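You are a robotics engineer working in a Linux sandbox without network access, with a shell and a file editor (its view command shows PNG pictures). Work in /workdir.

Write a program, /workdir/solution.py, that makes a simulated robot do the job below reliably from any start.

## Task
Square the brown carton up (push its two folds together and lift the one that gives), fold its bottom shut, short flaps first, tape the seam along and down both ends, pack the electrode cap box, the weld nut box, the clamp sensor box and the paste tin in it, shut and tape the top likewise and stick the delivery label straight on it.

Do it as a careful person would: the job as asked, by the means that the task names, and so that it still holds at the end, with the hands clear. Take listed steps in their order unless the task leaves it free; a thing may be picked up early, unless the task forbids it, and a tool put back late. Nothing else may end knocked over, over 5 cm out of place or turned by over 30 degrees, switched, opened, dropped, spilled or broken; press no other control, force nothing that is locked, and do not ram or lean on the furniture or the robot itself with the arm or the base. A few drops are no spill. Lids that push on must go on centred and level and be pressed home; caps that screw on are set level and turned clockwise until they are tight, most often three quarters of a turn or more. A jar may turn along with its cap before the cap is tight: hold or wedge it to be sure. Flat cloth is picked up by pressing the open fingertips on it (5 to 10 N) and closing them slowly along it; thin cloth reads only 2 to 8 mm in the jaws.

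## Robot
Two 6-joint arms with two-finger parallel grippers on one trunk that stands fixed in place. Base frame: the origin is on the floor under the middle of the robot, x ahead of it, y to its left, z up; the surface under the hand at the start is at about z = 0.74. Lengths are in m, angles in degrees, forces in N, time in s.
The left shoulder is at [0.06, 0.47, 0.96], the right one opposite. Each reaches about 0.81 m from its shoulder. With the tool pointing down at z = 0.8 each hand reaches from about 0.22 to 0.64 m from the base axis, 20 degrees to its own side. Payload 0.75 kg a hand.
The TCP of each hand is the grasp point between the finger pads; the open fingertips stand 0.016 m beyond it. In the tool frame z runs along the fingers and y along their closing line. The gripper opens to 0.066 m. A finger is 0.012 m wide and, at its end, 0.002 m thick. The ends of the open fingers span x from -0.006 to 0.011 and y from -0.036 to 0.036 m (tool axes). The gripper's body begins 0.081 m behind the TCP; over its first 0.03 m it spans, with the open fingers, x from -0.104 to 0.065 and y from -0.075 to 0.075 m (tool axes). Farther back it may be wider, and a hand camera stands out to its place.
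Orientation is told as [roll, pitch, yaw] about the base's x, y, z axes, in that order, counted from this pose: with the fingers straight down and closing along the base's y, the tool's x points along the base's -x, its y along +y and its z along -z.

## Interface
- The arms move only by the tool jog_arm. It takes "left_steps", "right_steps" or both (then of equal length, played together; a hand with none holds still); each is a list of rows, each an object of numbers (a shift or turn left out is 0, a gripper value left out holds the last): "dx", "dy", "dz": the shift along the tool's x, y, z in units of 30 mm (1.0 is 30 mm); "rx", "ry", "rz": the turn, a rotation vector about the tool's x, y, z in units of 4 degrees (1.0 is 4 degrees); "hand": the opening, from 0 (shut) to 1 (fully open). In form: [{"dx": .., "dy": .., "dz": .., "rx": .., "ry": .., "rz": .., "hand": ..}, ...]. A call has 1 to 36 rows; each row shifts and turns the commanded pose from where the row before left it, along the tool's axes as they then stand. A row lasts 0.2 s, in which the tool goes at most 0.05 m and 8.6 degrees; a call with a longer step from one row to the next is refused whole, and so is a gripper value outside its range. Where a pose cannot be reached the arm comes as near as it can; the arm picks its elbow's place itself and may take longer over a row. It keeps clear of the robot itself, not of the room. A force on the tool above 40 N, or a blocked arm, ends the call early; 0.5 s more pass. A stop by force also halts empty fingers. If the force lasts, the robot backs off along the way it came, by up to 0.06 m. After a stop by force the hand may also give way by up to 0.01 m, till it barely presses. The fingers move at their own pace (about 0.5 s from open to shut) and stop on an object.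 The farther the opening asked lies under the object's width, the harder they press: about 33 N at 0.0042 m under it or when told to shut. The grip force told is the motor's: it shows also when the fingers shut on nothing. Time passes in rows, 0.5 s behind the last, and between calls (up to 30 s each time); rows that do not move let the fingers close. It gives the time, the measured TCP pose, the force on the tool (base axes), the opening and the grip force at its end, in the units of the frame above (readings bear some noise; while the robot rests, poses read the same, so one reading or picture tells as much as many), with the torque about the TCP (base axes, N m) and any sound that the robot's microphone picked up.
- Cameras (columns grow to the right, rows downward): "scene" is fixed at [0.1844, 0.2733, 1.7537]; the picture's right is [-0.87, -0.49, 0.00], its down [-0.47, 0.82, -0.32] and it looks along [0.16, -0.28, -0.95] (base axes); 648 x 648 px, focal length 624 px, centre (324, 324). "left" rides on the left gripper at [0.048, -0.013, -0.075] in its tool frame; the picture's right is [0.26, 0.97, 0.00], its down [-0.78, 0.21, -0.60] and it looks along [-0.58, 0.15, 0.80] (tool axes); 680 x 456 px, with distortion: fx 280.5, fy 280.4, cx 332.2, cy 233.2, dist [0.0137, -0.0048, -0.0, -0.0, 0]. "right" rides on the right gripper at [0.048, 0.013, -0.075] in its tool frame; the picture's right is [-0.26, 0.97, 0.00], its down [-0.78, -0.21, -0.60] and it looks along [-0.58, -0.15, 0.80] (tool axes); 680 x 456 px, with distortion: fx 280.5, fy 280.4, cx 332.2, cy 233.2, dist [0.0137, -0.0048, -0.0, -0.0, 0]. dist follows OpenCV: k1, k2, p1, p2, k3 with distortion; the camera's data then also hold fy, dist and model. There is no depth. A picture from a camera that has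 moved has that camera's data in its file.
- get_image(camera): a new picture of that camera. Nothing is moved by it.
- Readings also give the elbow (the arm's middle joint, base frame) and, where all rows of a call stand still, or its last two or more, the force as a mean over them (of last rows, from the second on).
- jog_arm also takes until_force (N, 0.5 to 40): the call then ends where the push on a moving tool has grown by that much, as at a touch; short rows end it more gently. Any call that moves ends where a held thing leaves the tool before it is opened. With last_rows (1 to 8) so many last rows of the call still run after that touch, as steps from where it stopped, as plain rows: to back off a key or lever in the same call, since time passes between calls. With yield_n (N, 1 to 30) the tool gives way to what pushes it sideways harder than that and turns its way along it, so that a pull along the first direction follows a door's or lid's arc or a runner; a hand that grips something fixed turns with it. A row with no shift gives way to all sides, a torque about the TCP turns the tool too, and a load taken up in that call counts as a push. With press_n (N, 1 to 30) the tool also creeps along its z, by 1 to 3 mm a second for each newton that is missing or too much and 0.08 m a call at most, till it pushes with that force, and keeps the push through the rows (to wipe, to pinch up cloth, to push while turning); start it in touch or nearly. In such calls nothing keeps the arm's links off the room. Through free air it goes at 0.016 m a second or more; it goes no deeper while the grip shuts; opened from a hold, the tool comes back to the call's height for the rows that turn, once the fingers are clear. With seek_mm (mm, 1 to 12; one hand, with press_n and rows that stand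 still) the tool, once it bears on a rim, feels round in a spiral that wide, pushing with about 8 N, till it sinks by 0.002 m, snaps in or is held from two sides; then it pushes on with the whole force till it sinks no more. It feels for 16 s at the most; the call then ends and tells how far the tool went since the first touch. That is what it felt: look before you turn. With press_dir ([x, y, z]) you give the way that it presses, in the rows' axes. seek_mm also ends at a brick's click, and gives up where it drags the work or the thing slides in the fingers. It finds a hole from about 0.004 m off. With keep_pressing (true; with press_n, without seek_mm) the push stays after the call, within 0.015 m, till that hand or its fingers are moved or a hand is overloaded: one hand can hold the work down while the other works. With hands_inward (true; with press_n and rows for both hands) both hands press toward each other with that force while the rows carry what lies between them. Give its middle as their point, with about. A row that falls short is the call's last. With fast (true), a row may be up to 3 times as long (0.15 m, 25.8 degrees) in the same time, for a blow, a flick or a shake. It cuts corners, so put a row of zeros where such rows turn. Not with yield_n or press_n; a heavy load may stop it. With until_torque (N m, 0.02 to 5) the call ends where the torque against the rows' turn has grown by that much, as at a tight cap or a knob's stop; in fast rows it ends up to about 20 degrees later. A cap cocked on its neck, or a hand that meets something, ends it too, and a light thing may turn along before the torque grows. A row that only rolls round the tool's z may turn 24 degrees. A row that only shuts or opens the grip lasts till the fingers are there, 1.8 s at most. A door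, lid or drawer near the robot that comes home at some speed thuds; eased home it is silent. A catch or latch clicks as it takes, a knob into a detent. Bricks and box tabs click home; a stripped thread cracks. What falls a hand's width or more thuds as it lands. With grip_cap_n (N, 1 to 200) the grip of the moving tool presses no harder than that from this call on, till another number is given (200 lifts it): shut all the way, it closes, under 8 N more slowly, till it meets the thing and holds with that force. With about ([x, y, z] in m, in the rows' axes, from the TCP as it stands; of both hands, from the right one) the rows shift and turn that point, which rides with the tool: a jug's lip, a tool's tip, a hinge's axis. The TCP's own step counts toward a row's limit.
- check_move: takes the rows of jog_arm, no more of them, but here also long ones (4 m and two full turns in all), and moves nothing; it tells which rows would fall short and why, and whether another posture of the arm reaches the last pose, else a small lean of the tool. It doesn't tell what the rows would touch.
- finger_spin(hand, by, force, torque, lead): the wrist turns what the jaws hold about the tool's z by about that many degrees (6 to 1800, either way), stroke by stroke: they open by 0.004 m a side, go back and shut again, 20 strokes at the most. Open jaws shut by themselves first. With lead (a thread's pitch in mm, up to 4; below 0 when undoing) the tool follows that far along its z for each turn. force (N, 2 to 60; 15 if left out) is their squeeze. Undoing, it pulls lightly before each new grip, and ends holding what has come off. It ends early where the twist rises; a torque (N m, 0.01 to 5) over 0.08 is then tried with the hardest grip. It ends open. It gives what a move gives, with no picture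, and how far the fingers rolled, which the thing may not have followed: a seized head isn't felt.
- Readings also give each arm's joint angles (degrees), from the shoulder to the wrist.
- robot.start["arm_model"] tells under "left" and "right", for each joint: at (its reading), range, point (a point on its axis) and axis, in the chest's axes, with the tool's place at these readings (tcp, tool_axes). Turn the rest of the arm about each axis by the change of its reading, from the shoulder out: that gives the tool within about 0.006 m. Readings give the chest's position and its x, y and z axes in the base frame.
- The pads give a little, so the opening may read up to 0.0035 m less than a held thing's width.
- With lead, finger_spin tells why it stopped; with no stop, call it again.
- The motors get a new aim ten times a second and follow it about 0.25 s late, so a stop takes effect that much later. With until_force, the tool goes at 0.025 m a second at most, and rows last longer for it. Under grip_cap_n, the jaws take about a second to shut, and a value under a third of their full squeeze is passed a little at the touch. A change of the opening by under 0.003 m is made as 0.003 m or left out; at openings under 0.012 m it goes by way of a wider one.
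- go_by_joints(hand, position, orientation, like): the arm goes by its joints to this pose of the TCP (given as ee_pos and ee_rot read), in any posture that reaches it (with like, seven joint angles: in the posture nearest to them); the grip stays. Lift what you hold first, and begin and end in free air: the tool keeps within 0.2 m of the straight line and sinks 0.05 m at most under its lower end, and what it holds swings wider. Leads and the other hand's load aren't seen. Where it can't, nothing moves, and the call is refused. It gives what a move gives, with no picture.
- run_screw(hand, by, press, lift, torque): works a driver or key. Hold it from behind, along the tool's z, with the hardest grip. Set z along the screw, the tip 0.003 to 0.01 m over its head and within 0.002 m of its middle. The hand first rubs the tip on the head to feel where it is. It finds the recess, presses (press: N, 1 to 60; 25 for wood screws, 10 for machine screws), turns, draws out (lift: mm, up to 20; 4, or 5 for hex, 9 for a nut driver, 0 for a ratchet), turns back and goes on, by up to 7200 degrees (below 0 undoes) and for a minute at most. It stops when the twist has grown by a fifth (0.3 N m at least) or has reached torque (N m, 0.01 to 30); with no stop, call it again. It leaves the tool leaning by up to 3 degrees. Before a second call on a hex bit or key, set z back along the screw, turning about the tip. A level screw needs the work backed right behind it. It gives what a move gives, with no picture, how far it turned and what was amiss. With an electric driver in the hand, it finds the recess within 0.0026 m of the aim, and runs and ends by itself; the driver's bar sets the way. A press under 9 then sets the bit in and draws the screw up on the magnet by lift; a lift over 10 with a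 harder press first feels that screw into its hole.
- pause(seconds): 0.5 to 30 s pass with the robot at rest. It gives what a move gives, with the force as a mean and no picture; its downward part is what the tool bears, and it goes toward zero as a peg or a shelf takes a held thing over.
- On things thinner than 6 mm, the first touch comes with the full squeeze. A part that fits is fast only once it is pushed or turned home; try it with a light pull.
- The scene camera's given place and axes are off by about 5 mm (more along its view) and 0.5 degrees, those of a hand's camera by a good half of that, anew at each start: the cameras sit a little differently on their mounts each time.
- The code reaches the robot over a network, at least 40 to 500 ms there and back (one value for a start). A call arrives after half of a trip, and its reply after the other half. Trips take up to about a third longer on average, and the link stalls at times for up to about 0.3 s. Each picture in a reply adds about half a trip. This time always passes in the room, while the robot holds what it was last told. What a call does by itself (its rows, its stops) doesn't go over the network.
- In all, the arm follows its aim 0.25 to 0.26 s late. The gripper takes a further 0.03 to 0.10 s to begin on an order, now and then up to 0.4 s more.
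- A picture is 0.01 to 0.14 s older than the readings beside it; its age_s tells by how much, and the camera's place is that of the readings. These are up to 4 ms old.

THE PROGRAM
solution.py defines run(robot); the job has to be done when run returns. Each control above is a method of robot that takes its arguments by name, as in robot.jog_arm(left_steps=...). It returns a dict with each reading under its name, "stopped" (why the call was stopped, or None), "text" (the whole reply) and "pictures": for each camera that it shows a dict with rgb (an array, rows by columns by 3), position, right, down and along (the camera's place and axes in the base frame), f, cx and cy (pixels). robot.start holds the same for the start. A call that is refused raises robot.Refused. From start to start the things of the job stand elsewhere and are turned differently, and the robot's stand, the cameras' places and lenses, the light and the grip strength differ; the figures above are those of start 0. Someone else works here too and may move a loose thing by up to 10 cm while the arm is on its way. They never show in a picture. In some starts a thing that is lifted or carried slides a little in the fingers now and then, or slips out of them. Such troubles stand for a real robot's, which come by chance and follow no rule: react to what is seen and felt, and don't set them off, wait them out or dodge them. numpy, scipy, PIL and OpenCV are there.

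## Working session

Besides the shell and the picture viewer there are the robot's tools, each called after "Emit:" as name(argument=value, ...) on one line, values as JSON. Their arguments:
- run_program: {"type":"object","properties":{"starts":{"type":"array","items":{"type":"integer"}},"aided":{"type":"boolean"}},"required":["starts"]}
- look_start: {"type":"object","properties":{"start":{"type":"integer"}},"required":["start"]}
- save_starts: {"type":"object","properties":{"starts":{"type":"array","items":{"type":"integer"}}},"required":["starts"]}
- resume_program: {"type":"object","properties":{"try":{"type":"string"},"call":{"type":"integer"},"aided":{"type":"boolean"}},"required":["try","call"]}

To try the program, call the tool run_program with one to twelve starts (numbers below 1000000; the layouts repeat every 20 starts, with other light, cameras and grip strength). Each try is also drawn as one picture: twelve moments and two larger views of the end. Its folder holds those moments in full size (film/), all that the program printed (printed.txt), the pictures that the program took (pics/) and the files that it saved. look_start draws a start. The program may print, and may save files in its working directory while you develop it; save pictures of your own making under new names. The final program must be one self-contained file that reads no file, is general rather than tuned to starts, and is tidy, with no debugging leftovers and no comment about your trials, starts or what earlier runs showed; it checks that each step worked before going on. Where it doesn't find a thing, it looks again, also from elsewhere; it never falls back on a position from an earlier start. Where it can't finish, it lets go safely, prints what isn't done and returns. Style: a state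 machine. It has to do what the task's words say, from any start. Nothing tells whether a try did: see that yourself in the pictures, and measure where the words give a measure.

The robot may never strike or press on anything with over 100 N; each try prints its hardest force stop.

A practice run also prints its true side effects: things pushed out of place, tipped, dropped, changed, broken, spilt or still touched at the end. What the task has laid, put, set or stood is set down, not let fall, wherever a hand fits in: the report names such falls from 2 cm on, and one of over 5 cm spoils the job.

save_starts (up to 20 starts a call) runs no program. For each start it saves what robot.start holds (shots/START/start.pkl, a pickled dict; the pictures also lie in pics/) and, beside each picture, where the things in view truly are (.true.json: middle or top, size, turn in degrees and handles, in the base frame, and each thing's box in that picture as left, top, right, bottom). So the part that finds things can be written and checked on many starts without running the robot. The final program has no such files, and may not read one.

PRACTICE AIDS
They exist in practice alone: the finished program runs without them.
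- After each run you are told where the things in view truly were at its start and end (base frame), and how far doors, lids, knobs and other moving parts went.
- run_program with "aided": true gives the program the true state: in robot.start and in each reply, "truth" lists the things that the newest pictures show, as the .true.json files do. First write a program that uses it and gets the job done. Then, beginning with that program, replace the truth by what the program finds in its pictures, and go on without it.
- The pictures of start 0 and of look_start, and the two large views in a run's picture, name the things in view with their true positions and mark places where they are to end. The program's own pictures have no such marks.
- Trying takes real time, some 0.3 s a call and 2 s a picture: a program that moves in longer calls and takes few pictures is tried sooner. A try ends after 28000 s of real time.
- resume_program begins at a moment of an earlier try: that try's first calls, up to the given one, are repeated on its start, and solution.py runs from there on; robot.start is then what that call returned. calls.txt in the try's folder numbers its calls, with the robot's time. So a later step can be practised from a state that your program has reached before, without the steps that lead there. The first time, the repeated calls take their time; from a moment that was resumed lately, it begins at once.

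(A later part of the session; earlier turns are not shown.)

```bash
cd /workdir; cat src/70_job.py
```

```text
# ---------------------------------------------------------------- the job

SURVEY = np.array([[56, 26, 78, -25, 60, 126], [44, 22, 81, -11, 56, -91], [73, 31, 92, -69, 67, -109], [66, -30, 118, -33, 70, -22],
                   [-36, 7, 134, 63, 90, -38], [-23, 12, 101, 63, 96, 27], [-27, -15, 150, 82, 60, 138]], float)
UNSEEN = [span((0.1, 0.8), (-0.8, 0.8), (TABLE, 0.83)), span((0.5, 0.85), (-0.7, 0.7), (TABLE, 0.88)),
          span((0.58, 0.85), (-0.7, 0.7), (TABLE, 1.03)), BACK_WALL]
WORK_SPOTS = {False: [vec(x, y, yaw) for x in (0.375, 0.355) for yaw in (13, 16) for y in (-0.195, -0.175, -0.16, -0.21)],
              True: [vec(x, y, yaw) for x in (0.39, 0.375, 0.36) for yaw in (19, 22, 16) for y in (-0.195, -0.18, -0.165, -0.21)]}
FOLDING_DRIFT = {False: vec(-0.015, -0.005, 0), True: vec(-0.01, -0.002, -4)}
BACK_FLAP_SLANTS = (20, 10, 30)
SPRUNG = (53, 89, 53, 89)
FAR_LEANS = {(72, 0): 1, (70, 10): 1, (66, 7): 0.35, (60, 0): 0.2, (53, 0): 0.1}
RETRIES = 5
TAKE_UP = {"square": "clear", "fold_long": "fold_short", "fetch_gun": "check_tape", "seat_gun": "check_tape", "tape": "check_tape",
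           "return_gun": "check_tape", "lay_label": "press_label"}
GUN_ASIDE = gun_resting((0.34, -0.66, 0))
RECLINING_PLACES = [gun_resting(place) for place in ((0.26, -0.72, 25), (0.26, -0.66, 25), (0.23, -0.72, 25), (0.3, -0.6, 25))]
PIVOTING_GRIP = 12
GUN_SEARCH = [vec(0.38, -0.74, 0), vec(0.35, -0.45, 0), vec(0.55, -0.6, 0), vec(0.4, -0.1, 0)]
ASIDE = sorted(((x, y) for x in np.arange(0.24, 0.5, 0.04) for y in np.arange(0.08, 0.5, 0.04)),
               key=lambda place: norm(place - vec(0.26, 0.1)))
BETWEEN_HANDS = sorted(((x, y) for x in np.arange(0.22, 0.37, 0.015) for y in np.arange(0, 0.1, 0.015)),
                       key=lambda place: norm(place - vec(0.25, 0.04)))
UPRIGHT = [(0, 0, 0)]
SLANTED = [*((pitch, 0, 0) for pitch in (0, 20, -20, 40, -40)),
           *((pitch, roll, 0) for pitch in (0, 25, -25) for roll in (15, -15)),
           *((pitch, 0, along) for pitch in (0, 25, -25) for along in (0.02, -0.02)),
           (0, 21, 0), (0, -21, 0), (55, 0, 0), (-55, 0, 0)]


def held_gun(grip, droops=()):
    """The tape gun as a load, with the room that it takes if its head sinks in the fingers by these angles."""
    parts = [part.moved(grip @ Pose(R=turn(-droop * Y)) @ grip.inverse()) for droop in (0, *droops) for part in GUN_PARTS]
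    return Load("tape gun", grip, 0.02, parts, GUN_MASS, GUN_CENTRE, ROLLER)


def hanging_gun(spin):
    grip = Pose(GUN_TAIL, turn(-90 * Y) @ turn((spin + 180) * Z) @ DOWN)
    return Load("tape gun", grip, 0.02, GUN_PARTS, GUN_MASS, GUN_CENTRE)


def held_item(item, grip):
    return Load(item, grip, item.size[1], [item.solid(Pose())], 0.1)


def held_label(grip):
    return Load("label", grip, 0, [span((LABEL_PINCH[0], LABEL_SIZE[0] / 2), (-0.038, 0.038), (-0.01, 0))])


class Job(Hands):
    """The state machine: each state looks, acts, and names the state that checks its work and goes on."""

    def __init__(self, robot):
        super().__init__(robot)
        self.to_do = ["square the carton up", "shut and tape the bottom", *(f"pack the {item}" for item in self.bench.items),
                      "shut and tape the top", "stick the label on straight"]
        self.failures, self.failed_state, self.shifted = Counter(), None, Counter()
        self.holding = self.pressing = self.gun_home = None
        self.spots, self.fallen, self.rise, self.label_along = {}, [], 0.0065, 0

    # ------------------------------------------------------------ getting ready

    def survey(self):
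        """Look over the bench with both hands, calibrate arms and cameras, and find all things."""
        arms, bench, views = self.arms, self.bench, []
        arms.travel("left", PARK, UNSEEN)
        aside = vec(5, -3, 0, 0, -4, 25) * (0, 1, -1)[self.failures["survey"] % 3]
        for side in ("right", "left"):
            for q in SURVEY + aside:
                arms.travel(side, q, UNSEEN, margin=0.04)
                views.insert(0, bench.picture(side))
            arms.travel(side, PARK, UNSEEN)
        views.insert(0, bench.picture("scene"))
        spots = bench.calibrate(views)
        found = {"table": bench.find_table(views), "leaflet": bench.find_leaflet(spots), "carton": bench.find_flat_carton(views),
                 "tape gun": bench.find_gun(views), "label": bench.find_label(views),
                 **{item.name: bench.find_item(item, views) for item in bench.items}}
        for name in found:
            if not found[name]:
                raise Failed(f"the {name} is not to be seen")
        return "clear"

    def clear(self):
        """Move aside any item that lies where the carton or the hands have to go."""
        bench = self.bench
        for sealed in {False, True} - set(self.spots):
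            self.spots[sealed] = self.choose_spot(sealed)
        needed = [span((-0.125, 0.3), (-0.16, 0.175), (0, 0.3)).moved(level((x, y, TABLE), yaw)) for x, y, yaw in self.spots.values()]
        if bench.carton.lying:
            ajar = bench.carton.opened(bench.carton.underside(), max(bench.carton.spread, 15))
            ways = self.opening_ways("items", "gun", carton=ajar) + self.opening_ways("items", "gun")
            squared = bench.carton.opened(ways[0].choice[0], 90)
            swept = bench.carton.solids() + [solid for way in ways for q in way.path or ()
                                             for solid in self.arms[way.side].solids(q, 0)]
            slide = Pose(bench.carton.way_out())
            needed += swept + [solid.moved(slide) for solid in swept if slide.p.any()]
            needed += bench.carton.opened(ways[0].choice[0], 135).solids()
            with_gun = self.opening_ways("items"), self.opening_ways("items", carton=ajar), self.standing_ways(squared, "items")
            if not self.gun_home and min(right.merit for _, right in with_gun) < 0.4:
                self.take_gun()
                self.put_gun(GUN_ASIDE + min(0, bench.carton.place[1] + 0.24) * Y)
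        needed = Crowd(needed)
        for item in sorted(self.loose_items(), key=lambda item: -item.pose.p[1]):
            if needed.distance(item.solid().skin(0.015)) < 0.01 and self.shifted[item] < 3:
                self.shifted[item] += 1
                item = self.first_free(item.pose.p)
                places = [place for place in ASIDE if needed.distance(drum((*place, TABLE + 0.02), 0.055, 0.04)) > 0.014]
                self.move_item(item, left=self.free_places(item, places), right=self.free_places(item, BETWEEN_HANDS))
                return "clear"
        return "square" if bench.carton.lying else "fold_short"

    def choose_spot(self, sealed):
        """The place for the carton, on its top or on its bottom, at which both hands and what they hold reach all of it best."""
        fixed = self.bench.things("carton", "items", "gun")

        def merits(spot):
            standing, shut = Carton(spot, sealed=sealed), Carton(spot + FOLDING_DRIFT[sealed], sealed=sealed, flaps=[90] * 4)
            yield Crowd(fixed).distance(np.vstack(standing.pieces())) / 0.04
            yield least_merit(self.taping_ways(shut, GUN_GRIP, fixed))
            yield least_merit(self.short_flap_ways(standing, fixed))
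            yield self.choose("right", lambda slant: back_flap_way(standing, slant), BACK_FLAP_SLANTS, fixed).merit
            if sealed:
                yield least_merit(self.turning_ways(Carton(self.spots[False], flaps=[90] * 4), standing, "items", "gun"))
                yield least_merit(self.label_ways(shut, "items"))

        best = (-np.inf, WORK_SPOTS[sealed][0])
        for spot in WORK_SPOTS[sealed]:
            worst = 1
            for merit in merits(spot):
                worst = min(worst, merit)
                if worst <= best[0]:
                    break
            best = max(best, (worst, spot), key=lambda option: option[0])
            if best[0] > 0.4:
                break
        return best[1]

    def loose_items(self):
        return [item for item in self.bench.items if item.pose]

    # ------------------------------------------------------------ the carton

    def look_at_carton(self):
        self.look_round("carton", self.bench.find_carton, self.bench.carton.middle.p, "left", "right")
        return self.bench.carton

    def approach_carton(self, plan):
        bench = self.bench
        find = bench.find_flat_carton if bench.carton.spread == FLAT else bench.find_carton
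        return self.approach("carton", find, lambda: bench.carton.middle, plan)

    def opening_ways(self, *without, carton=None):
        carton, things = carton or self.bench.carton, self.bench.things("carton", *without)
        x, y, yaw = place_of(carton.underside())
        goals = [level((np.clip(x, 0.34, far), np.clip(y - 0.03, -0.24, aside), TABLE), np.clip(yaw, -5, 12))
                 for aside in (-0.19, -0.21, -0.17) for far in (0.38, 0.35)]

        def right_way(choice):
            return opening_way("right", carton, *choice, rise=self.rise) + ([] if carton.is_flat() else creasing_way(*choice))

        def ways(goal):
            places = (-0.01, -0.03, 0.015)
            left = [(goal, slant, along, lean) for lean in (40, 33) for slant in (0, 15, 30, -15) for along in places]
            right = [(goal, slant, along) for slant in (0, 15, 30, 40) for along in places]
            return [self.choose("left", lambda choice: opening_way("left", carton, *choice), left, things, good=0.6),
                    self.choose("right", right_way, right, things)]

        return first_good(map(ways, goals[:1] if carton.is_flat() else goals), least_merit, 0.6)

    def feel_table(self, way):
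        """Lower a hand from just over the table till it is held up; gives its way, shifted to the height felt."""
        arm = self.arms[way.side]
        start = arm.goal
        if not self.arms.sink(way.side, 0.012, 0.002):
            raise Failed(f"the {way.side} hand does not meet the table")
        return way.moved(Pose(((arm.pose.p - start.p)[2] + SKIMMING) * Z))

    def square(self):
        """Open the carton into a tube and crease it so that it stays square. A flat one is first only eased open."""
        arms, bench = self.arms, self.bench

        def slack():
            apart = norm(arms.left.pose(FINGERTIP) - arms.right.pose(FINGERTIP))
            return apart - norm(arms.left.goal(FINGERTIP) - arms.right.goal(FINGERTIP))

        left, right = self.approach_carton(self.opening_ways)
        flat, first_opening = bench.carton, len(left.stages) > 4
        self.follow(left, right)
        left, right = self.feel_table(left), self.feel_table(right) if first_opening else right
        if first_opening and flat.way_out().any():
            bench.expect(flat.changed(place=flat.place + flat.way_out()), flat)
            arms.follow(**{way.side: sliding_keys(way.stages[0], flat.way_out()) for way in (left, right)})
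            return "clear"
        back_down = {way.side: way.stages[0][::-1] for way in (left, right)}
        goal = flat.underside() if first_opening else left.choice[0]
        bench.expect(flat.opened(goal, 15 if first_opening else 90), flat, flat.opened(goal, 40))
        self.follow(left, right)
        squeezed = slack()
        self.follow(left, right)
        if slack() < squeezed - 0.008:
            self.rise -= 0.0011
        if slack() > squeezed + 0.007:
            self.rise += 0.0008
            arms.follow(**back_down)
            bench.expect(flat.opened(flat.underside(), FLAT), flat.opened(flat.underside(), 15))
            raise Failed("the fold does not give")
        self.follow(left, right)
        if first_opening:
            arms.wait(8)
            self.follow(left, right)
            self.look_at_carton()
            if bench.carton.is_flat():
                raise Failed("the carton has fallen flat again")
            return "square"
        bench.expect(bench.carton, bench.carton.opened(bench.carton.underside(), 62), flat)
        self.follow(right)
        self.shift("left", vec(0, 0.03, 0.004))
        self.shift("left", vec(-0.02, 0.08, 0.1))
        self.follow(right)
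        arms.wait(20)
        self.follow(right)
        return "stand"

    def carrying_ways(self, start, end, roll, contacts, *without):
        """Both hands' ways to carry the carton, rolling it by so much, till it stands as `end` does."""
        def ways(contact):
            spins = {"left": (70, 40, 0, 110, 180), "right": (-90, -80, -70, 90) if roll == 90 else (roll, 0)}
            return [self.choose(side, lambda hold: carrying_way(side, start.middle, end.middle, vec(*contact), roll, *hold),
                                [(spin, bearing) for bearing in ([0] if roll else (0, -25, 25)) for spin in spins[side]],
                                self.bench.things("carton", *without)) for side in SIDES]

        return first_good(map(ways, contacts), least_merit, 0.6)

    def standing_ways(self, carton, *without):
        return self.carrying_ways(carton, Carton(self.spots[False]), 90, [(-0.02, 0, 0.025), (-0.02, 0, 0.04), (0, 0, 0.025)], *without)

    def carry(self, plan, end):
        both = self.approach_carton(plan)
        self.bench.expect(end, self.bench.carton)
        self.follow(*both)

    def stand(self):
        """Stand the squared carton on its top flaps, so that its bottom is up."""
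        carton = self.look_at_carton()
        if not carton.lying:
            return "fold_short"
        if abs(carton.spread - 90) > 9:
            return self.note_failure("square", "the carton has sprung back")
        self.tick("square the carton up")
        self.carry(lambda: self.standing_ways(self.bench.carton), Carton(self.spots[False], spread=carton.spread))
        return "fold_short"

    def turning_ways(self, start, end, *without):
        return self.carrying_ways(start, end, -180, [(0, 0, -0.015), (0, 0, -0.03), (0, 0, 0)], *without)

    def keep_at_spot(self):
        """Carry the standing carton back to its spot if it has strayed from there."""
        carton = self.bench.carton
        end = carton.changed(place=self.spots[carton.sealed])
        x, y, yaw = carton.place - end.place

        def plan():
            return self.carrying_ways(self.bench.carton, end, 0, [(0, 0, 0.025), (0, 0, 0.01)])

        if (np.hypot(x, y) > 0.03 or not -6 < yaw < 9) and least_merit(plan()) > 0.1:
            self.carry(plan, end)
            self.look_at_carton()

    def short_flap_ways(self, carton, things):
        return [self.choose(side, lambda bearing: short_flap_way(side, carton, SIDES[side] * bearing), (0, 5, 10, 15), things)
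                for side in SIDES]

    def fold_short(self):
        """Fold both short flaps in and the front flap over them; the left hand stays there."""
        bench = self.bench
        if self.look_at_carton().lying:
            return "stand"
        self.keep_at_spot()
        self.holding, right = self.approach_carton(lambda: self.short_flap_ways(bench.carton, bench.things("carton")))
< truncated lines 282-531 >
...on().flaps.min() < 75:
            return self.note_failure("fold_short", "the flaps have opened")
        return self.note_failure("hold_shut", "there is no tape on the " + (bare + ["seam"])[0])

    def turn_over(self):
        """Turn the carton onto its taped bottom."""
        if (self.look_at_carton() if self.bench.doubts else self.bench.carton).sealed:
            return "pack"
        end = Carton(self.spots[True], spread=180 - self.bench.carton.spread, sealed=True)
        if least_merit(self.turning_ways(self.bench.carton, end)) < 0.1:
            self.keep_at_spot()
        self.carry(lambda: self.turning_ways(self.bench.carton, end), end)
        return "pack"

    # ------------------------------------------------------------ the items

    def approach_item(self, item, plan):
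        return self.approach(item.name, lambda views: self.bench.find_item(item, views), lambda: item.pose, plan)[0]

    def taking(self, side, item, pose, grips, good=0.8):
        return self.choose(side, lambda grip: lowering_way(pose @ grip, FULL_OPENING), grips, self.bench.things(item) + [BEAM], good=good)

    def first_free(self, point):
        """The loose item nearest to the point that is not hemmed in."""
        def ease(item):
            return first_good((self.taking(side, item, item.pose, item.grips(SLANTED), 0.3) for side in SIDES), good=0.3).merit

        return first_good(sorted(self.loose_items(), key=lambda item: norm(item.pose.p - point)), ease, 0.3)

    def handling(self, side, item, stances, onward):
        """The ways to take an item and to put it down, which `onward(side, load)` gives, for the grip that suits both."""
        def ways(grip):
            taking = self.taking(side, item, item.pose, [grip])
            return [taking, onward(side, held_item(item, grip)) if taking.merit > 0 else taking]

        grips = sorted(item.grips(stances), key=lambda grip: sum(grip.gap(tried)[1] < 35 for tried in item.failed_grips))
        return first_good(map(ways, grips), least_merit, 0.5)

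    def take(self, item, plan):
        """Grip an item and lift it; gives the hand and its load."""
        way = self.approach_item(item, lambda: plan()[:1])
        arm = self.arms[way.side]
        item.failed_grips.append(way.choice)
        self.follow(way)
        self.arms.grip(way.side, 0)
        item.size = min(item.sizes(), key=lambda size: abs(size[1] - arm.width - 0.0015))
        if abs(arm.width - item.size[1]) > 0.008:
            item.upset = True
            raise Failed(f"the {way.side} hand has missed the {item.name}")
        arm.load = held_item(item, item.resting(place_of(item.pose)).inverse() @ item.pose @ way.choice)
        item.pose = None
        self.shift(way.side, 0.08 * Z)
        item.failed_grips.pop()
        return way.side, arm.load

    def put(self, way):
        """Set the item in the hand down at the end of the way, and leave it."""
        arm = self.arms[way.side]
        item, opening = arm.load.thing, min(arm.load.width + 0.012, FULL_OPENING)
        back = [Key(key.pose, opening, pace=0.012) for key in way.stages[0][-2::-1]]
        self.enter(way)
        self.arms.follow(**{way.side: way.stages[0][:-1]})
        self.arms.sink(way.side, LAST_STRETCH + 0.003, 0.003)
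        self.arms.grip(way.side, opening)
        item.pose, arm.load = item.resting(place_of(arm.goal @ arm.load.grip.inverse())), NOTHING
        self.arms.follow(**{way.side: back})

    def free_places(self, item, places, suits=lambda pose: True):
        """The item's poses at the first of the places that are free and suit."""
        crowd = Crowd(self.bench.things(item) + [BEAM])
        poses = (item.resting((*place, yaw)) for place in places for yaw in range(0, 180, 30))
        free = (pose for pose in poses for skin in [item.solid(pose).skin(0.02)]
                if self.bench.inset(skin) > 0.005 and crowd.distance(skin) > 0.025)
        return list(islice(filter(suits, free), 24))

    def setting(self, side, load, poses):
        flips = [pose @ level(0 * Z, flip) for pose in poses for flip in (0, 180)]
        things = self.bench.things(load.thing) + [BEAM]
        return self.choose(side, lambda pose: lowering_way(pose @ load.grip, None), flips, things, holding=load)

    def move_item(self, item, **poses):
        """Move an item, with the left hand if it can, to one of the poses given for that hand."""
        def setting(side, load):
            return self.setting(side, load, poses[side])

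        self.put(setting(*self.take(item, lambda: first_good((self.handling(side, item, SLANTED, setting) for side in SIDES),
                                                             least_merit, 0.4))))

    def put_aside(self, side):
        """Set the item in a hand down on a free part of the table."""
        load = self.arms[side].load
        self.put(self.setting(side, load, self.free_places(load.thing, ASIDE if side == "left" else BETWEEN_HANDS)))

    def packing(self, side, load):
        carton, item = self.bench.carton, load.thing
        choices = [(spin, lean) for lean in (5, 10, 0) for spin in np.arange(90, 450, 30 if item.round else 180)]
        return self.choose(side, lambda choice: packing_way(carton, item, load.grip, *choice), choices,
                           self.bench.things(item, "carton"), carton.changed(flaps=[-5] * 4).solids(), 0.5, load)

    def pack(self):
        """Put the next item into the carton; the left hand first brings it into the right one's reach if need be."""
        bench = self.bench
        for item in self.loose_items():
            if bench.carton.holds(item.pose.p) and not self.look_for(item):
                raise Failed(f"the {item} is not in the carton")
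        if not self.loose_items():
            return "fold_short"
        if not self.look_at_carton().sealed:
            return self.note_failure("turn_over", "the carton is not on its bottom")
        self.keep_at_spot()
        item = self.first_free(shoulder("right"))

        def plan():
            return self.handling("right", item, UPRIGHT, self.packing)

        def suits(pose):
            return self.taking("right", item, pose, item.grips(UPRIGHT)).merit > 0.5

        if plan()[0].merit < 0.4:
            poses = self.free_places(item, BETWEEN_HANDS, suits)
            self.move_item(item, left=poses, right=poses)
        self.park("left")
        self.put(self.packing(*self.take(item, plan)))
        return "pack"

    def look_for(self, item):
        """Find an item that has left the hand; tells whether it lies in the carton, and ticks it off if so."""
        bench = self.bench
        if not bench.find_item(item, bench.pictures("right")):
            self.watch(item.pose.p, {"right": 0.33 * Z})
            if not bench.find_item(item, bench.pictures("right")):
                self.look_round(item.name, lambda views: bench.find_item(item, views), item.pose.p, "left", "right")
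        if bench.carton.holds(item.pose.p):
            item.pose = None
            self.tick(f"pack the {item}")
        return item.pose is None

    # ------------------------------------------------------------ the label

    def laying(self, carton, grip, *without, places=(0, 0.02, 0.04)):
        choices = [(along, pitch) for along in places for pitch in (30, 35, 40, 25)]
        return self.choose("left", lambda choice: laying_way(carton.label_place(choice[0]), grip, choice[1]), choices,
                           self.bench.things("carton", "label", *without), carton.solids(), 0.5, held_label(grip))

    def label_place(self):
        return self.bench.carton.label_place(self.label_along)

    def label_ways(self, carton, *without):
        """The left hand's ways to peel the label off and to lay it on, for the pinch that suits both."""
        bench = self.bench
        things = bench.things("carton", "label", *without) + carton.solids()

        def ways(grip):
            peeling = self.choose("left", lambda pitch: peeling_way(bench.label, grip, pitch), (28, 35), things, good=0.1)
            return [peeling, self.laying(carton, grip, *without, places=[0]) if peeling.merit > 0 else peeling]

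        grips = [label_grip(skew, flip) for skew in (0, -15, 15, -30, 30, -45) for flip in (1, -1)]
        return first_good(map(ways, grips), least_merit, 0.5)

    def peel_label(self):
        """Peel the label off its feeder with the left hand."""
        arms, bench = self.arms, self.bench
        way, = self.approach("label", bench.find_label, lambda: bench.label, lambda: self.label_ways(bench.carton)[:1])
        self.follow(way)
        arms.grip("left", 0)
        grip = tipped(bench.label, way.choice).inverse() @ arms.left.goal
        arms.left.load = held_label(grip)
        self.follow(way)
        return "lay_label"

    def dabbing(self, label, stations, opening):
        return self.choose("right", lambda choice: dabbing_way(label, stations, opening, *choice),
                           [(tilt, spin) for tilt in (0, 10, 20, 30) for spin in (0, 180)],
                           self.bench.things("carton") + self.arms.left.solids()[:4])

    def lay_label(self):
        """See how the label sits in the hand, lay it on the carton, and hold it down while the left hand lets go."""
        arms, bench = self.arms, self.bench
        self.enter(self.laying(bench.carton, arms.left.load.grip))
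        self.watch(self.label_place().p, {"right": vec(0, -0.12, 0.2)})
        views = bench.pictures("right")
        grip = bench.find_label_grip(views, arms.left.load.grip)
        arms.left.load = held_label(grip) if grip else NOTHING
        if not grip:
            return self.note_failure("peel_label", "the label is not in the hand")
        if not bench.find_carton(views):
            self.look_round("carton", bench.find_carton, bench.carton.middle.p, "right")
        laying = self.laying(bench.carton, grip)
        self.enter(laying)
        self.follow(laying)
        self.follow(laying)
        arms.left.load, bench.label, self.label_along = NOTHING, None, laying.choice[0]
        holding = self.dabbing(self.label_place(), (0.045, 0.02, -0.005), 0.04)
        arms.travel("right", holding.path[0], bench.things(), 0.04)
        for way in (holding, laying, holding):
            self.follow(way)
        return "press_label"

    def find_stuck_label(self):
        """The label's pose on the carton."""
        bench = self.bench
        for offset in (vec(0, -0.12, 0.2), vec(-0.1, -0.05, 0.25), vec(0.03, -0.2, 0.25)):
            self.watch(self.label_place().p, {"right": offset})
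            views = bench.pictures("right")
            label = bench.find_carton(views) and bench.find_stuck_label(views, self.label_place())
            if label:
                return label
        raise Failed("the label is not to be seen on the carton")

    def press_label(self):
        """Press the label on all over, and see that it is straight."""
        self.park("left")
        label = self.find_stuck_label()
        for opening in (0, 0.056):
            way = self.dabbing(label, np.linspace(0.049, -0.049, 8), opening)
            self.enter(way)
            self.follow(way)
            self.follow(way)
        slant = wrap(place_of(self.find_stuck_label())[2] - place_of(self.label_place())[2], 180)
        if abs(slant) < 6:
            self.tick("stick the label on straight")
        return "tidy"

    def tidy(self):
        """See that the tape gun lies where it was."""
        bench = self.bench
        for _ in range(3 if self.gun_home else 0):
            if not bench.gun:
                self.put_gun(self.gun_home)
            self.look_for_gun()
            distance, angle = bench.gun.gap(self.gun_home)
            if distance < 0.025 and angle < 15:
                return "withdraw"
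            self.take_gun()
            self.put_gun(self.gun_home)
        return "withdraw"

    def withdraw(self):
        for side in SIDES:
            self.with_room(lambda: self.park(side))

    # ------------------------------------------------------------ running

    def tick(self, step):
        if step in self.to_do:
            self.to_do.remove(step)
            self.failures.clear()

    def note_failure(self, state, reason):
        print(f"{state}: {reason}")
        self.failures[state] += 1
        self.failed_state = self.failed_state if state == "recover" else state
        return "recover" if self.failures[state] <= RETRIES else "give_up"

    def free_hands(self):
        """Find out what the hands still hold, and take them out of what they touch; a hand that holds the flaps shut stays."""
        arms = self.arms
        for side in SIDES:
            arm = arms[side]
            if arm.load is not NOTHING:
                with suppress(Failed):
                    arms.grip(side, 0)
                arms.wait(1.5)
            if arm.has_lost_load():
                self.bench.dropped(arm.load.thing, arm.pose @ arm.load.grip.inverse())
                self.fallen += [arm.load.thing] * isinstance(arm.load.thing, Item)
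                arm.load = NOTHING
        for side in ("left", "right"):
            arm = arms[side]
            if arm.load is NOTHING and arm.opening in (0, None) and arm.width < 0.06:
                arms.grip(side, arm.width + 0.01)
        if self.pressing:
            arms.follow(left=[self.pressing])
        self.back_off("right")
        if not self.pressing:
            self.back_off("left")

    def recover(self):
        """After a failure, get the hands free and name the state that takes the job up again."""
        self.free_hands()
        for side in SIDES:
            if isinstance(self.arms[side].load.thing, Item):
                self.put_aside(side)
        while self.fallen:
            self.look_for(self.fallen.pop())
        if self.arms.left.load.thing == "label":
            return "lay_label"
        if np.array_equal(self.arms.right.load.grip.p, GUN_TAIL):
            self.recline_gun()
        if self.arms.right.load is not NOTHING:
            self.put_gun(GUN_ASIDE)
        return "fetch_gun" if self.pressing else TAKE_UP.get(self.failed_state, self.failed_state)

    def give_up(self):
        """Let go of all, put the tape gun back and take the hands away, as far as that can be done."""
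        self.pressing = None
        for state in ("recover", "tidy", "free_hands", "withdraw"):
            try:
                self.step(state)
            except Failed as failure:
                print(f"{state}: {failure}")

    def step(self, state):
        return getattr(self, state)()

    def run(self, state="survey"):
        while state:
            try:
                state = self.step(state)
            except Failed as failure:
                state = self.note_failure(state, failure)
        print("not done: " + ", ".join(self.to_do) if self.to_do else "done")


def run(robot):
    Job(robot).run()
```

```bash
cd /workdir; sed -n 275,535p src/70_job.py
```

```text
    def fold_short(self):
        """Fold both short flaps in and the front flap over them; the left hand stays there."""
        bench = self.bench
        if self.look_at_carton().lying:
            return "stand"
        self.keep_at_spot()
        self.holding, right = self.approach_carton(lambda: self.short_flap_ways(bench.carton, bench.things("carton")))
        bench.expect(bench.carton.changed(flaps=(73, 89, bench.carton.flaps[2], 92)), bench.carton)
        self.follow(self.holding, right)
        self.follow(right)
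        self.look_round("carton", bench.find_carton, bench.carton.middle.p, "right")
        if not bench.carton.short_flaps_in() or bench.carton.flaps[0] < 45:
            raise Failed("the short flaps have sprung up")
        return "fold_long"

    def fold_long(self):
        """Fold both long flaps down; the left hand stays on them."""
        arms, bench = self.arms, self.bench

        def approach(side, way, choices):
            return self.approach_carton(lambda: [self.choose(side, lambda choice: way(bench.carton, choice), choices,
                                                             bench.things("carton"))])[0]

        back = approach("right", back_flap_way, BACK_FLAP_SLANTS)
        self.follow(back)
        arms.grip("right", 0)
        if not 0.001 < arms.right.width < 0.009:
            raise Failed("the right hand has missed the back flap")
        bench.expect(bench.carton.changed(flaps=(43, 89, 74, 89)))
        self.follow(back)
        self.follow(self.holding)
        front = approach("left", front_flap_way, (42, 35, 50))
        bench.expect(*(bench.carton.changed(flaps=(front, 90, back, 90)) for front in (90, 43) for back in (90, 42)))
        for way in (front, back, front):
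            self.follow(way)
        self.look_round("carton", bench.find_carton, bench.carton.middle.p, "right")
        if bench.carton.flaps.min() < 75:
            raise Failed("the long flaps are not shut")
        self.pressing = arms.left.key
        return "fetch_gun"

    def hold_shut(self):
        """Press on the long flaps again, which some tape keeps down already."""
        bench = self.bench
        things = bench.things("carton")
        if least_merit(self.taping_ways(bench.carton, GUN_GRIP, things)) < 0.1:
            self.keep_at_spot()
        self.follow(*self.approach_carton(lambda: [self.choose("left", partial(holding_way, bench.carton), (42, 35, 50), things)]))
        self.pressing = self.arms.left.key
        return "fetch_gun"

    # ------------------------------------------------------------ taping

    def gun_way(self, gun, opening, grips):
        """The right hand's way down to the gun, or down with it; the jaws may meet its handle somewhat askew."""
        def way(choice):
            grip, twist = choice
            return lowering_way(gun @ Pose(grip.p, turn(twist * Z) @ grip.R), opening, 0.08 if opening else 0.14)

        choices = [(grip, twist) for grip in grips for twist in (0, 5, -5, 10, -10, 15, -15, 20, -20)]
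        return self.choose("right", way, choices, self.bench.things("gun"), good=0.35)

    def look_for_gun(self):
        """Find the tape gun where it was left; else wherever on its part of the table it may have tumbled."""
        bench = self.bench
        if not bench.gun_upset:
            with suppress(Failed):
                return self.look_round("tape gun", bench.find_gun, bench.gun(0.05, 0, 0), "right")
        for near in (place_of(bench.gun), *GUN_SEARCH):
            with suppress(Failed):
                return self.look_round("tape gun", partial(bench.find_tumbled_gun, near), gun_resting(near)(0.05, 0, 0), "right")
        raise Failed("the tape gun is not to be seen")

    def approach_gun(self, plan):
        return self.approach("tape gun", self.bench.find_gun, lambda: self.bench.gun, lambda: [plan(self.bench.gun)])[0]

    def close_on_gun(self, force=200):
        self.arms.grip("right", 0, force)
        if not 0.014 < self.arms.right.width < 0.028:
            self.bench.gun_upset = True
            raise Failed("the right hand has missed the tape gun")

    def topple_gun(self):
        self.follow(self.approach_gun(lambda gun: self.choose("right", partial(toppling_way, gun), range(0, 360, 45),
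                                                              self.bench.things("gun"))))

    def flip_gun(self):
        """Turn the gun end over end: it pivots in a light grip on its tail."""
        bench = self.bench
        way = self.approach_gun(lambda gun: self.choose("right", partial(raising_way, gun), (180, 0), bench.things("gun"), good=0.35))
        self.follow(way)
        self.close_on_gun(PIVOTING_GRIP)
        bench.gun, self.arms.right.load = None, hanging_gun(way.choice)
        self.follow(way)
        self.recline_gun()

    def recline_gun(self):
        """Lay the gun, which hangs by its tail, on its side."""
        grip = self.arms.right.load.grip
        way = self.choose("right", lambda place: reclining_way(place, grip), RECLINING_PLACES, self.bench.things(), good=0.4,
                          holding=NOTHING)
        self.enter(way)
        self.arms.grip("right", 0, PIVOTING_GRIP)
        self.follow(way)
        self.let_go_of_gun(way.choice)

    def take_gun(self):
        bench = self.bench
        self.look_for_gun()
        if bench.gun_rest != "on its side":
            {"on edge": self.topple_gun, "upside down": self.flip_gun}[bench.gun_rest]()
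            bench.gun_upset = True
            self.look_for_gun()
        way = self.approach_gun(lambda gun: self.gun_way(gun, 0.046, (GUN_GRIP, GUN_GRIP_REVERSED)))
        self.follow(way)
        self.close_on_gun()
        self.gun_home, bench.gun, self.arms.right.load = self.gun_home or bench.gun, None, held_gun(way.choice[0], GUN_DROOPS)
        self.shift("right", 0.14 * Z)

    def let_go_of_gun(self, place):
        self.arms.grip("right", 0.046)
        self.bench.gun, self.arms.right.load = place, NOTHING
        self.shift("right", 0.08 * Z)

    def put_gun(self, place):
        arms = self.arms
        grip = min((GUN_GRIP, GUN_GRIP_REVERSED), key=lambda grip: grip.gap(arms.right.load.grip)[1])
        arms.right.load = held_gun(grip, GUN_DROOPS)
        way = self.gun_way(place, None, [grip])
        self.enter(way)
        self.follow(way)
        self.let_go_of_gun(arms.right.goal @ grip.inverse())

    def fetch_gun(self):
        """Take the tape gun; if it can only be had the wrong way round, lay it where it can be taken properly."""
        self.take_gun()
        if self.arms.right.load.grip is GUN_GRIP:
            return "seat_gun"
        self.put_gun(GUN_ASIDE)
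        return "fetch_gun"

    def see_grip(self, views):
        """Find how the tape gun sits in the hand; gives the angle by which its head has sunk."""
        grip = self.bench.find_grip(views, GUN_GRIP)
        if not grip:
            raise Failed("the tape gun is not to be seen in the hand")
        self.arms.right.load = held_gun(grip)
        return rotvec((GUN_GRIP.inverse() @ grip).R)[1]

    def seat_gun(self):
        """A weak grip lets the gun's head sink. Then hang it from the fingers and ease them, so that it swings back."""
        arms, bench = self.arms, self.bench
        self.enter(self.choose("right", lambda place: [[Key(gun_over(bench.carton, *place, 0) @ GUN_GRIP)]],
                               [(y, z) for y in (-0.2, -0.24, -0.16) for z in (0.1, 0.06, 0.14)], bench.things(), bend=-1))
        if self.see_grip(bench.pictures("right")) > 7:
            for force in (22, 12, 8):
                arms.grip("right", 0, force)
            for _ in range(3):
                droop = self.see_grip(bench.pictures("right"))
                if droop > 6:
                    arms.follow(right=[Key(arms.right.goal @ Pose(R=turn((3 - min(droop, 15)) * Y)))])
            arms.grip("right", 0)
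        return "tape"

    def taping_ways(self, carton, grip, things):
        """The gun's whole way over the carton, and the left hand's way to hold the carton from the seam's middle on.

        The less the gun leans at the left end, the more the push twists it in the fingers; that bounds each lean's merit.
        """
        gun = copy.copy(self.arms.right)
        gun.load = held_gun(grip)
        holds = [(across, bearing, tilt) for tilt in (74, 70) for across in (0.066, 0.072) for bearing in (-30, -34, -24, -37)]

        def ways(far):
            nears = [(lean, tip) for tip in (0, -10, 10) for lean in (-50, -58, -43)]
            taping = self.choose("right", lambda near: taping_way(carton, grip, *near, *far), nears, things, good=0.55,
                                 holding=gun.load)
            taping.merit = min(taping.merit, FAR_LEANS[far])
            if taping.merit < 0:
                return [taping, taping]
            swept = [solid for q in taping.path[len(filled_in(sum(taping.stages[:3], []))):] for solid in gun.solids(q, gun.load.width)]
            return [taping, self.choose("left", lambda hold: steadying_way(carton, *hold), holds, things + swept)]

        return first_good(map(ways, FAR_LEANS), least_merit, 0.3)

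    def roll(self, way, onto=0 * Z, paying=True):
        """The gun's next stage. Gives the rest of its way, shifted onto the seam's line and along an axis `onto` what the roller has met."""
        gun, carton = self.arms.right, self.bench.carton
        self.arms.sounds.clear()
        self.follow(way)
        roller, goal = (carton.pose.inverse()(pose(gun.load.point)) for pose in (gun.pose, gun.goal))
        if norm(roller - goal) > 0.025:
            raise Failed("the tape gun has caught on the carton")
        if paying and not self.arms.sounds["rip"]:
            raise Failed("no tape comes off the roll")
        shift = np.minimum(roller - goal, (0, np.inf, 0)) * onto + (ROLLER_LAG - roller[0]) * X
        return way.moved(Pose(carton.pose.R @ shift))

    def finish_strip(self, way):
        """Down the left end and away, which cuts the tape. A stop there, where the arm is stretched, may come of its friction alone."""
        with suppress(Stopped):
            self.follow(way)
        for _ in range(3):
            with suppress(Stopped):
                return self.arms.follow(right=way.stages[0])
        raise Failed("the tape gun does not come away from the carton")

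    def tape(self):
        """Run a strip up the right end, along the seam and down the left end."""
        arms, bench = self.arms, self.bench
        things = bench.things("carton")

        def enter():
            ways = self.taping_ways(bench.carton, arms.right.load.grip, things)
            if least_merit(ways) < 0.05:
                if least_merit(self.taping_ways(bench.carton, GUN_GRIP, things)) < 0.05:
                    self.pressing = None
                raise Failed("the tape gun cannot reach round the carton")
            self.enter(ways[0])
            return ways

        enter()
        views = bench.pictures("left", "right")
        if not bench.find_carton(views) or bench.carton.flaps.min() < 75:
            self.pressing = None
            raise Failed("the flaps are no longer held shut")
        bench.carton = bench.carton.changed(flaps=[90] * 4)
        self.see_grip(views)
        way, steady = enter()
        way = self.roll(way, paying=False)
        way = self.roll(way, onto=Z)
        way = self.roll(way)
        self.pressing = None
        self.shift("left", vec(0, 0.01, 0.03))
        self.enter(steady)
        self.follow(steady)
        self.finish_strip(self.roll(way, onto=Y))
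        self.shift("left", 0.04 * Z)
        return "return_gun"

    def return_gun(self):
        """Lay the gun aside while it is still needed, and back in its place after that."""
        self.put_gun(self.gun_home if self.bench.carton.sealed else GUN_ASIDE)
        return "check_tape"

    def check_tape(self):
        """Look for the tape on the seam and both ends; where some is missing, see whether the flaps have sprung open."""
        bench = self.bench
        carton = self.look_at_carton()
        for side, s in SIDES.items():
            self.watch(carton.pose(0, -s * HALF_LENGTH, 0.02), {side: carton.pose.R @ vec(0, -s * 0.2, 0.16)})
        bare = bench.untaped(bench.pictures("left", "right"))
        if not bare and carton.flaps.min() > 75:
            self.tick("shut and tape the top" if carton.sealed else "shut and tape the bottom")
            return "peel_label" if carton.sealed else "turn_over"
        bench.expect(carton.changed(flaps=SPRUNG), carton.changed(flaps=[90] * 4))
        if self.look_at_carton().flaps.min() < 75:
            return self.note_failure("fold_short", "the flaps have opened")
        return self.note_failure("hold_shut", "there is no tape on the " + (bare + ["seam"])[0])

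    def turn_over(self):
```

```bash
cd /workdir; cat src/65_hands.py; grep -n "def find_carton" -A60 src/60_bench.py; ls runs/134_start121 runs/134_start121/film; grep -c . runs/134_start121/calls.txt
```

```text
# ---------------------------------------------------------------- planning and looking

PARK = vec(-55, -42, 122, 0, 80, 0)


class Way:
    """A hand's keys in stages, with what was chosen for them, how well the arm gets through them, and its joint path."""

    def __init__(self, side, stages=(), choice=None, merit=-np.inf, path=None):
        self.side, self.stages, self.choice, self.merit, self.path = side, list(stages), choice, merit, path

    def moved(self, shift):
        stages = [[Key(shift @ key.pose, key.opening, shift.R @ key.push, key.pace) for key in stage] for stage in self.stages]
        return Way(self.side, stages, self.choice, self.merit, self.path)


def first_good(options, merit=lambda option: option.merit, good=0.8):
    """The first option that is good enough, else the best one."""
    rated = []
    for option in options:
        rated.append((merit(option), option))
        if rated[-1][0] > good:
            break
    return max(rated, key=lambda pair: pair[0])[1]


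def least_merit(ways):
    return min(way.merit for way in ways)


class Hands:
    """Chooses the hands' ways among the things on the bench, and takes hands and cameras where they are needed."""

    def __init__(self, robot):
        self.arms = Arms(robot)
        self.bench = Bench(robot, self.arms)

    def choose(self, side, make, choices, clear, touched=(), good=0.8, holding=None, bend=1):
        """The way `make(choice)` for the first of the choices that the arm manages well, else for the best.

        `holding` tells what the hand will hold by then, if not what it holds now; `bend` is the side to which the wrist is best bent.
        """
        clear, touched = Crowd(clear), Crowd(list(touched) + FURNITURE)
        arm, best = copy.copy(self.arms[side]), Way(side)
        if holding:
            arm.load, arm.width = holding, holding.width
        for choice in choices:
            stages = make(choice)
            merit, path = arm.rehearse(sum(stages, []), clear, touched, bend, best.merit)
            if merit > best.merit:
                best = Way(side, stages, choice, merit, path)
            if merit > good:
                break
        return best

    def with_room(self, move):
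        """Make a free move; if it finds no way, park the idle hands and try again."""
        try:
            move()
        except NoWay:
            for side in ("left", "right", "left"):
                if self.arms[side].idle():
                    with suppress(NoWay):
                        self.park(side)
            move()

    def enter(self, *ways):
        """Take the hands to where their ways begin."""
        def move():
            for way in ways:
                arm, second = self.arms[way.side], self.arms[other(way.side)]
                crowd = Crowd(second.solids())
                if len(ways) == 1 and second.idle() and min(arm.clearance(q, crowd, arm.width) for q in way.path) < 0.012:
                    self.park(second.side)
                self.arms.travel(way.side, way.path[0], self.bench.things(), way.stages[0][0].opening)

        for way in ways:
            if way.merit < 0:
                raise Failed(f"the {way.side} hand cannot get at its work")
        self.with_room(move)

    def follow(self, *ways):
        """Go through the next stage of each way, in step."""
        self.arms.follow(**{way.side: way.stages.pop(0) for way in ways})

    def shift(self, side, shift, pace=0.012):
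        """Move a hand straight by so much, no longer pushing."""
        goal = self.arms[side].goal
        self.arms.follow(**{side: [Key(goal), Key(goal + shift, pace=pace)]})

    def back_off(self, side):
        """Take a hand out of whatever it may touch, in short straight steps."""
        arm = self.arms[side]
        crowd = Crowd(self.bench.things() + FURNITURE + self.arms[other(side)].solids())

        def merit(direction):
            path = arm.line(arm.q, [Key(arm.goal + length * direction) for length in (0.01, 0.025, 0.04)])
            if not path or min(map(comfort, path)) < min(0, comfort(arm.q)):
                return -np.inf
            room = np.mean([arm.clearance(q, crowd, arm.width) for q in path])
            return room + 0.006 * direction @ natural + 0.02 * min(comfort(path[-1]), 1)

        for _ in range(4):
            natural = -arm.goal.R[:, 2] if arm.load is NOTHING else Z
            directions = [unit(natural + aside) for aside in (0 * Z, Z, -X, Y, -Y, 2 * Y, -2 * Y, X)]
            if arm.clearance(arm.q, crowd, arm.width) < 0.025 and merit(max(directions, key=merit)) > -np.inf:
                self.shift(side, 0.04 * max(directions, key=merit), pace=0.005)

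    def watch(self, target, offsets):
        self.with_room(lambda: [self.aim(side, target, offset) for side, offset in offsets.items()])

    def aim(self, side, target, offset):
        """Take a hand's camera to about `offset` from the target, with the target clear of the fingers."""
        arm, things = self.arms[side], self.bench.things()
        crowd = Crowd(things + FURNITURE + self.arms[other(side)].solids())
        toward = unit((shoulder(side) - target - offset) * (1, 1, 0))
        options = []
        for detour in (0 * Z, 0.06 * Z, 0.06 * toward, 0.06 * toward + 0.07 * Z, 0.14 * toward, 0.14 * toward + 0.1 * Z, 0.24 * toward):
            eye = target + offset + detour
            for roll in range(0, 360, 15):
                camera = Pose(eye, axes_zx(target - eye, vec(1, 0.2, 0.1)) @ turn(roll * Z) @ turn(-20 * X))
                q = arm.reach(camera @ CAMERA_ON_TOOL[side].inverse())
                if q is not None and comfort(q) > 0.6:
                    options.append((norm((q - arm.q) * (1, 1, 1, 0.6, 0.6, 0.4)) + 1000 * norm(detour), q))
        for _, q in sorted(options, key=lambda option: option[0]):
            if arm.clearance(q, crowd, FULL_OPENING) > 0.035:
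                return self.arms.travel(side, q, things, FULL_OPENING if arm.load is NOTHING else None)
        self.park(side)

    def park(self, side):
        if np.abs(self.arms[side].q - PARK).max() > 5:
            self.arms.travel(side, PARK, self.bench.things(), FULL_OPENING if self.arms[side].load is NOTHING else None)

    def look_round(self, name, find, target, *sides):
        """Find a thing near the target with the scene camera and these hands' cameras, from one place after another."""
        for bearing, distance, height in ((0, 0.28, 0.22), (30, 0.2, 0.3), (-30, 0.3, 0.28)):
            self.watch(target, {side: turn(SIDES[side] * (bearing - 100) * Z) @ vec(distance, 0, height) for side in sides})
            if find(self.bench.pictures(*sides)):
                return
        raise Failed(f"the {name} is not to be seen")

    def approach(self, name, find, where, plan):
        """Take the hands to the ways that `plan` gives, and give these once the thing is seen to be still there."""
        confirmed = False
        for _ in range(4):
            ways, before = plan(), where()
            sides = [way.side for way in ways]
            self.enter(*ways)
            seen = find(self.bench.pictures(*sides))
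            if confirmed and not seen:
                return ways
            if not seen:
                self.look_round(name, find, before.p, *sides)
            distance, angle = before.gap(where())
            confirmed = distance < 0.012 and angle < 6
            if confirmed and seen:
                return [way.moved(where() @ before.inverse()) for way in ways]
        raise Failed(f"the {name} does not stay in its place")
156:    def find_carton(self, views):
157-        """Fit each shape that the carton may have, and keep the one that covers most card and least else."""
158-        def fitted(carton, place):
159-            def shaped(values):
160-                return carton.changed(place=values[:3], spread=values[3], flaps=values[4:])
161-
162-            doubt = [0.01, 0.01, 4, 0.5 if carton.sealed else 6] + [0.1 if carton.lying else 6] * 4
163-            values, shares = fit(views, "card", lambda values: shaped(values).pieces(),
164-                                 [*place, carton.spread, *carton.flaps], doubt, 0.02)
165-            return max(np.sort(shares)[-2:].mean(), shares.max() - 0.25), shaped(values)
166-
167-        def searched(carton):
168-            yaws = carton.place[2] + np.arange(-40, 41, 5)
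169-            place, _ = search(views[0], "card", lambda place: carton.changed(place=place).pieces(), carton.place, 0.16,
170-                              yaws, cell=0.004)
171-            return carton.place if place is None else place
172-
173-        guesses = [self.carton] + self.doubts
174-        found = [fitted(guess, guess.place) for guess in guesses]
175-        if max(share for share, _ in found) < 0.85:
176-            found += [fitted(guess, searched(guess)) for guess in guesses]
177-        share, carton = max(found, key=lambda option: sum(coverage(view, "card", option[1].pieces()) for view in views))
178-        if share > 0.6:
179-            self.expect(carton)
180-        return share > 0.6
181-
182-    def find_grip(self, views, grip):
183-        """The right tool's pose in the axes of the gun that it holds, which was `grip`; None if the views do not show it."""
184-        def shifted(values):
185-            return grip @ Pose(values[:3], turn(values[3:]))
186-
187-        def pieces(values):
188-            return gun_pieces(self.arms.right.pose @ shifted(values).inverse(), True)
189-
190-        found = [fit(views, "gun", pieces, (0, 0, 0, 0, droop, 0), (0.005, 0.002, 0.003, 1, 5, 1.5), 0.02) for droop in (0, 14, 28, 42)]
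191-        values, shares = max(found, key=lambda option: option[1].sum())
192-        return shifted(values) if shares.max() > 0.45 else None
193-
194-    def find_label_grip(self, views, grip):
195-        """The left tool's pose in the axes of the label that it holds, which was `grip`; None if the views do not show it."""
196-        def slid(values):
197-            return Pose(LABEL_PINCH + (*values[:2], 0), turn(values[2] * Z)) @ Pose(-LABEL_PINCH)
198-
199-        def pieces(values):
200-            label = tipped(self.arms.left.pose @ grip.inverse() @ slid(values), values[3]) @ Pose(R=turn(values[4] * X))
201-            return [Solid(label, LABEL_SIZE).corners()]
202-
203-        found = [fit(views, "white", pieces, (0, 0, twist, 3, 0), (0.006, 0.006, 8, 8, 3)) for twist in (0, -15, 15, -30, 30)]
204-        values, shares = max(found, key=lambda option: sum(coverage(view, "white", pieces(option[0])) for view in views))
205-        return slid(values).inverse() @ grip if shares.max() > 0.6 else None
206-
207-    def find_stuck_label(self, views, place):
208-        """The pose of the label that was laid at `place` on the carton, or None."""
209-        found = locate(views, "white", lambda spot: [Solid(level((*spot[:2], place.p[2]), spot[2]), LABEL_SIZE).corners()],
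210-                       place_of(place), range(0, 180, 6), 0.6)
211-        if found is None:
212-            return None
213-        return level((*found[:2], place.p[2]), wrap(found[2] - heading(place.R[:, 0]), 180) + heading(place.R[:, 0]))
214-
215-    def untaped(self, views):
216-        """The parts of the seam and the end walls that, in all views which face them, look like the card beside them."""
runs/134_start121:
calls.txt
film
film.png
pics
printed.txt
solution.py

runs/134_start121/film:
00_0s.png
01_530s.png
02_737s.png
03_910s.png
04_1012s.png
05_1106s.png
06_1166s.png
07_1233s.png
08_1274s.png
09_1308s.png
10_1352s.png
11_1398s.png
661
```

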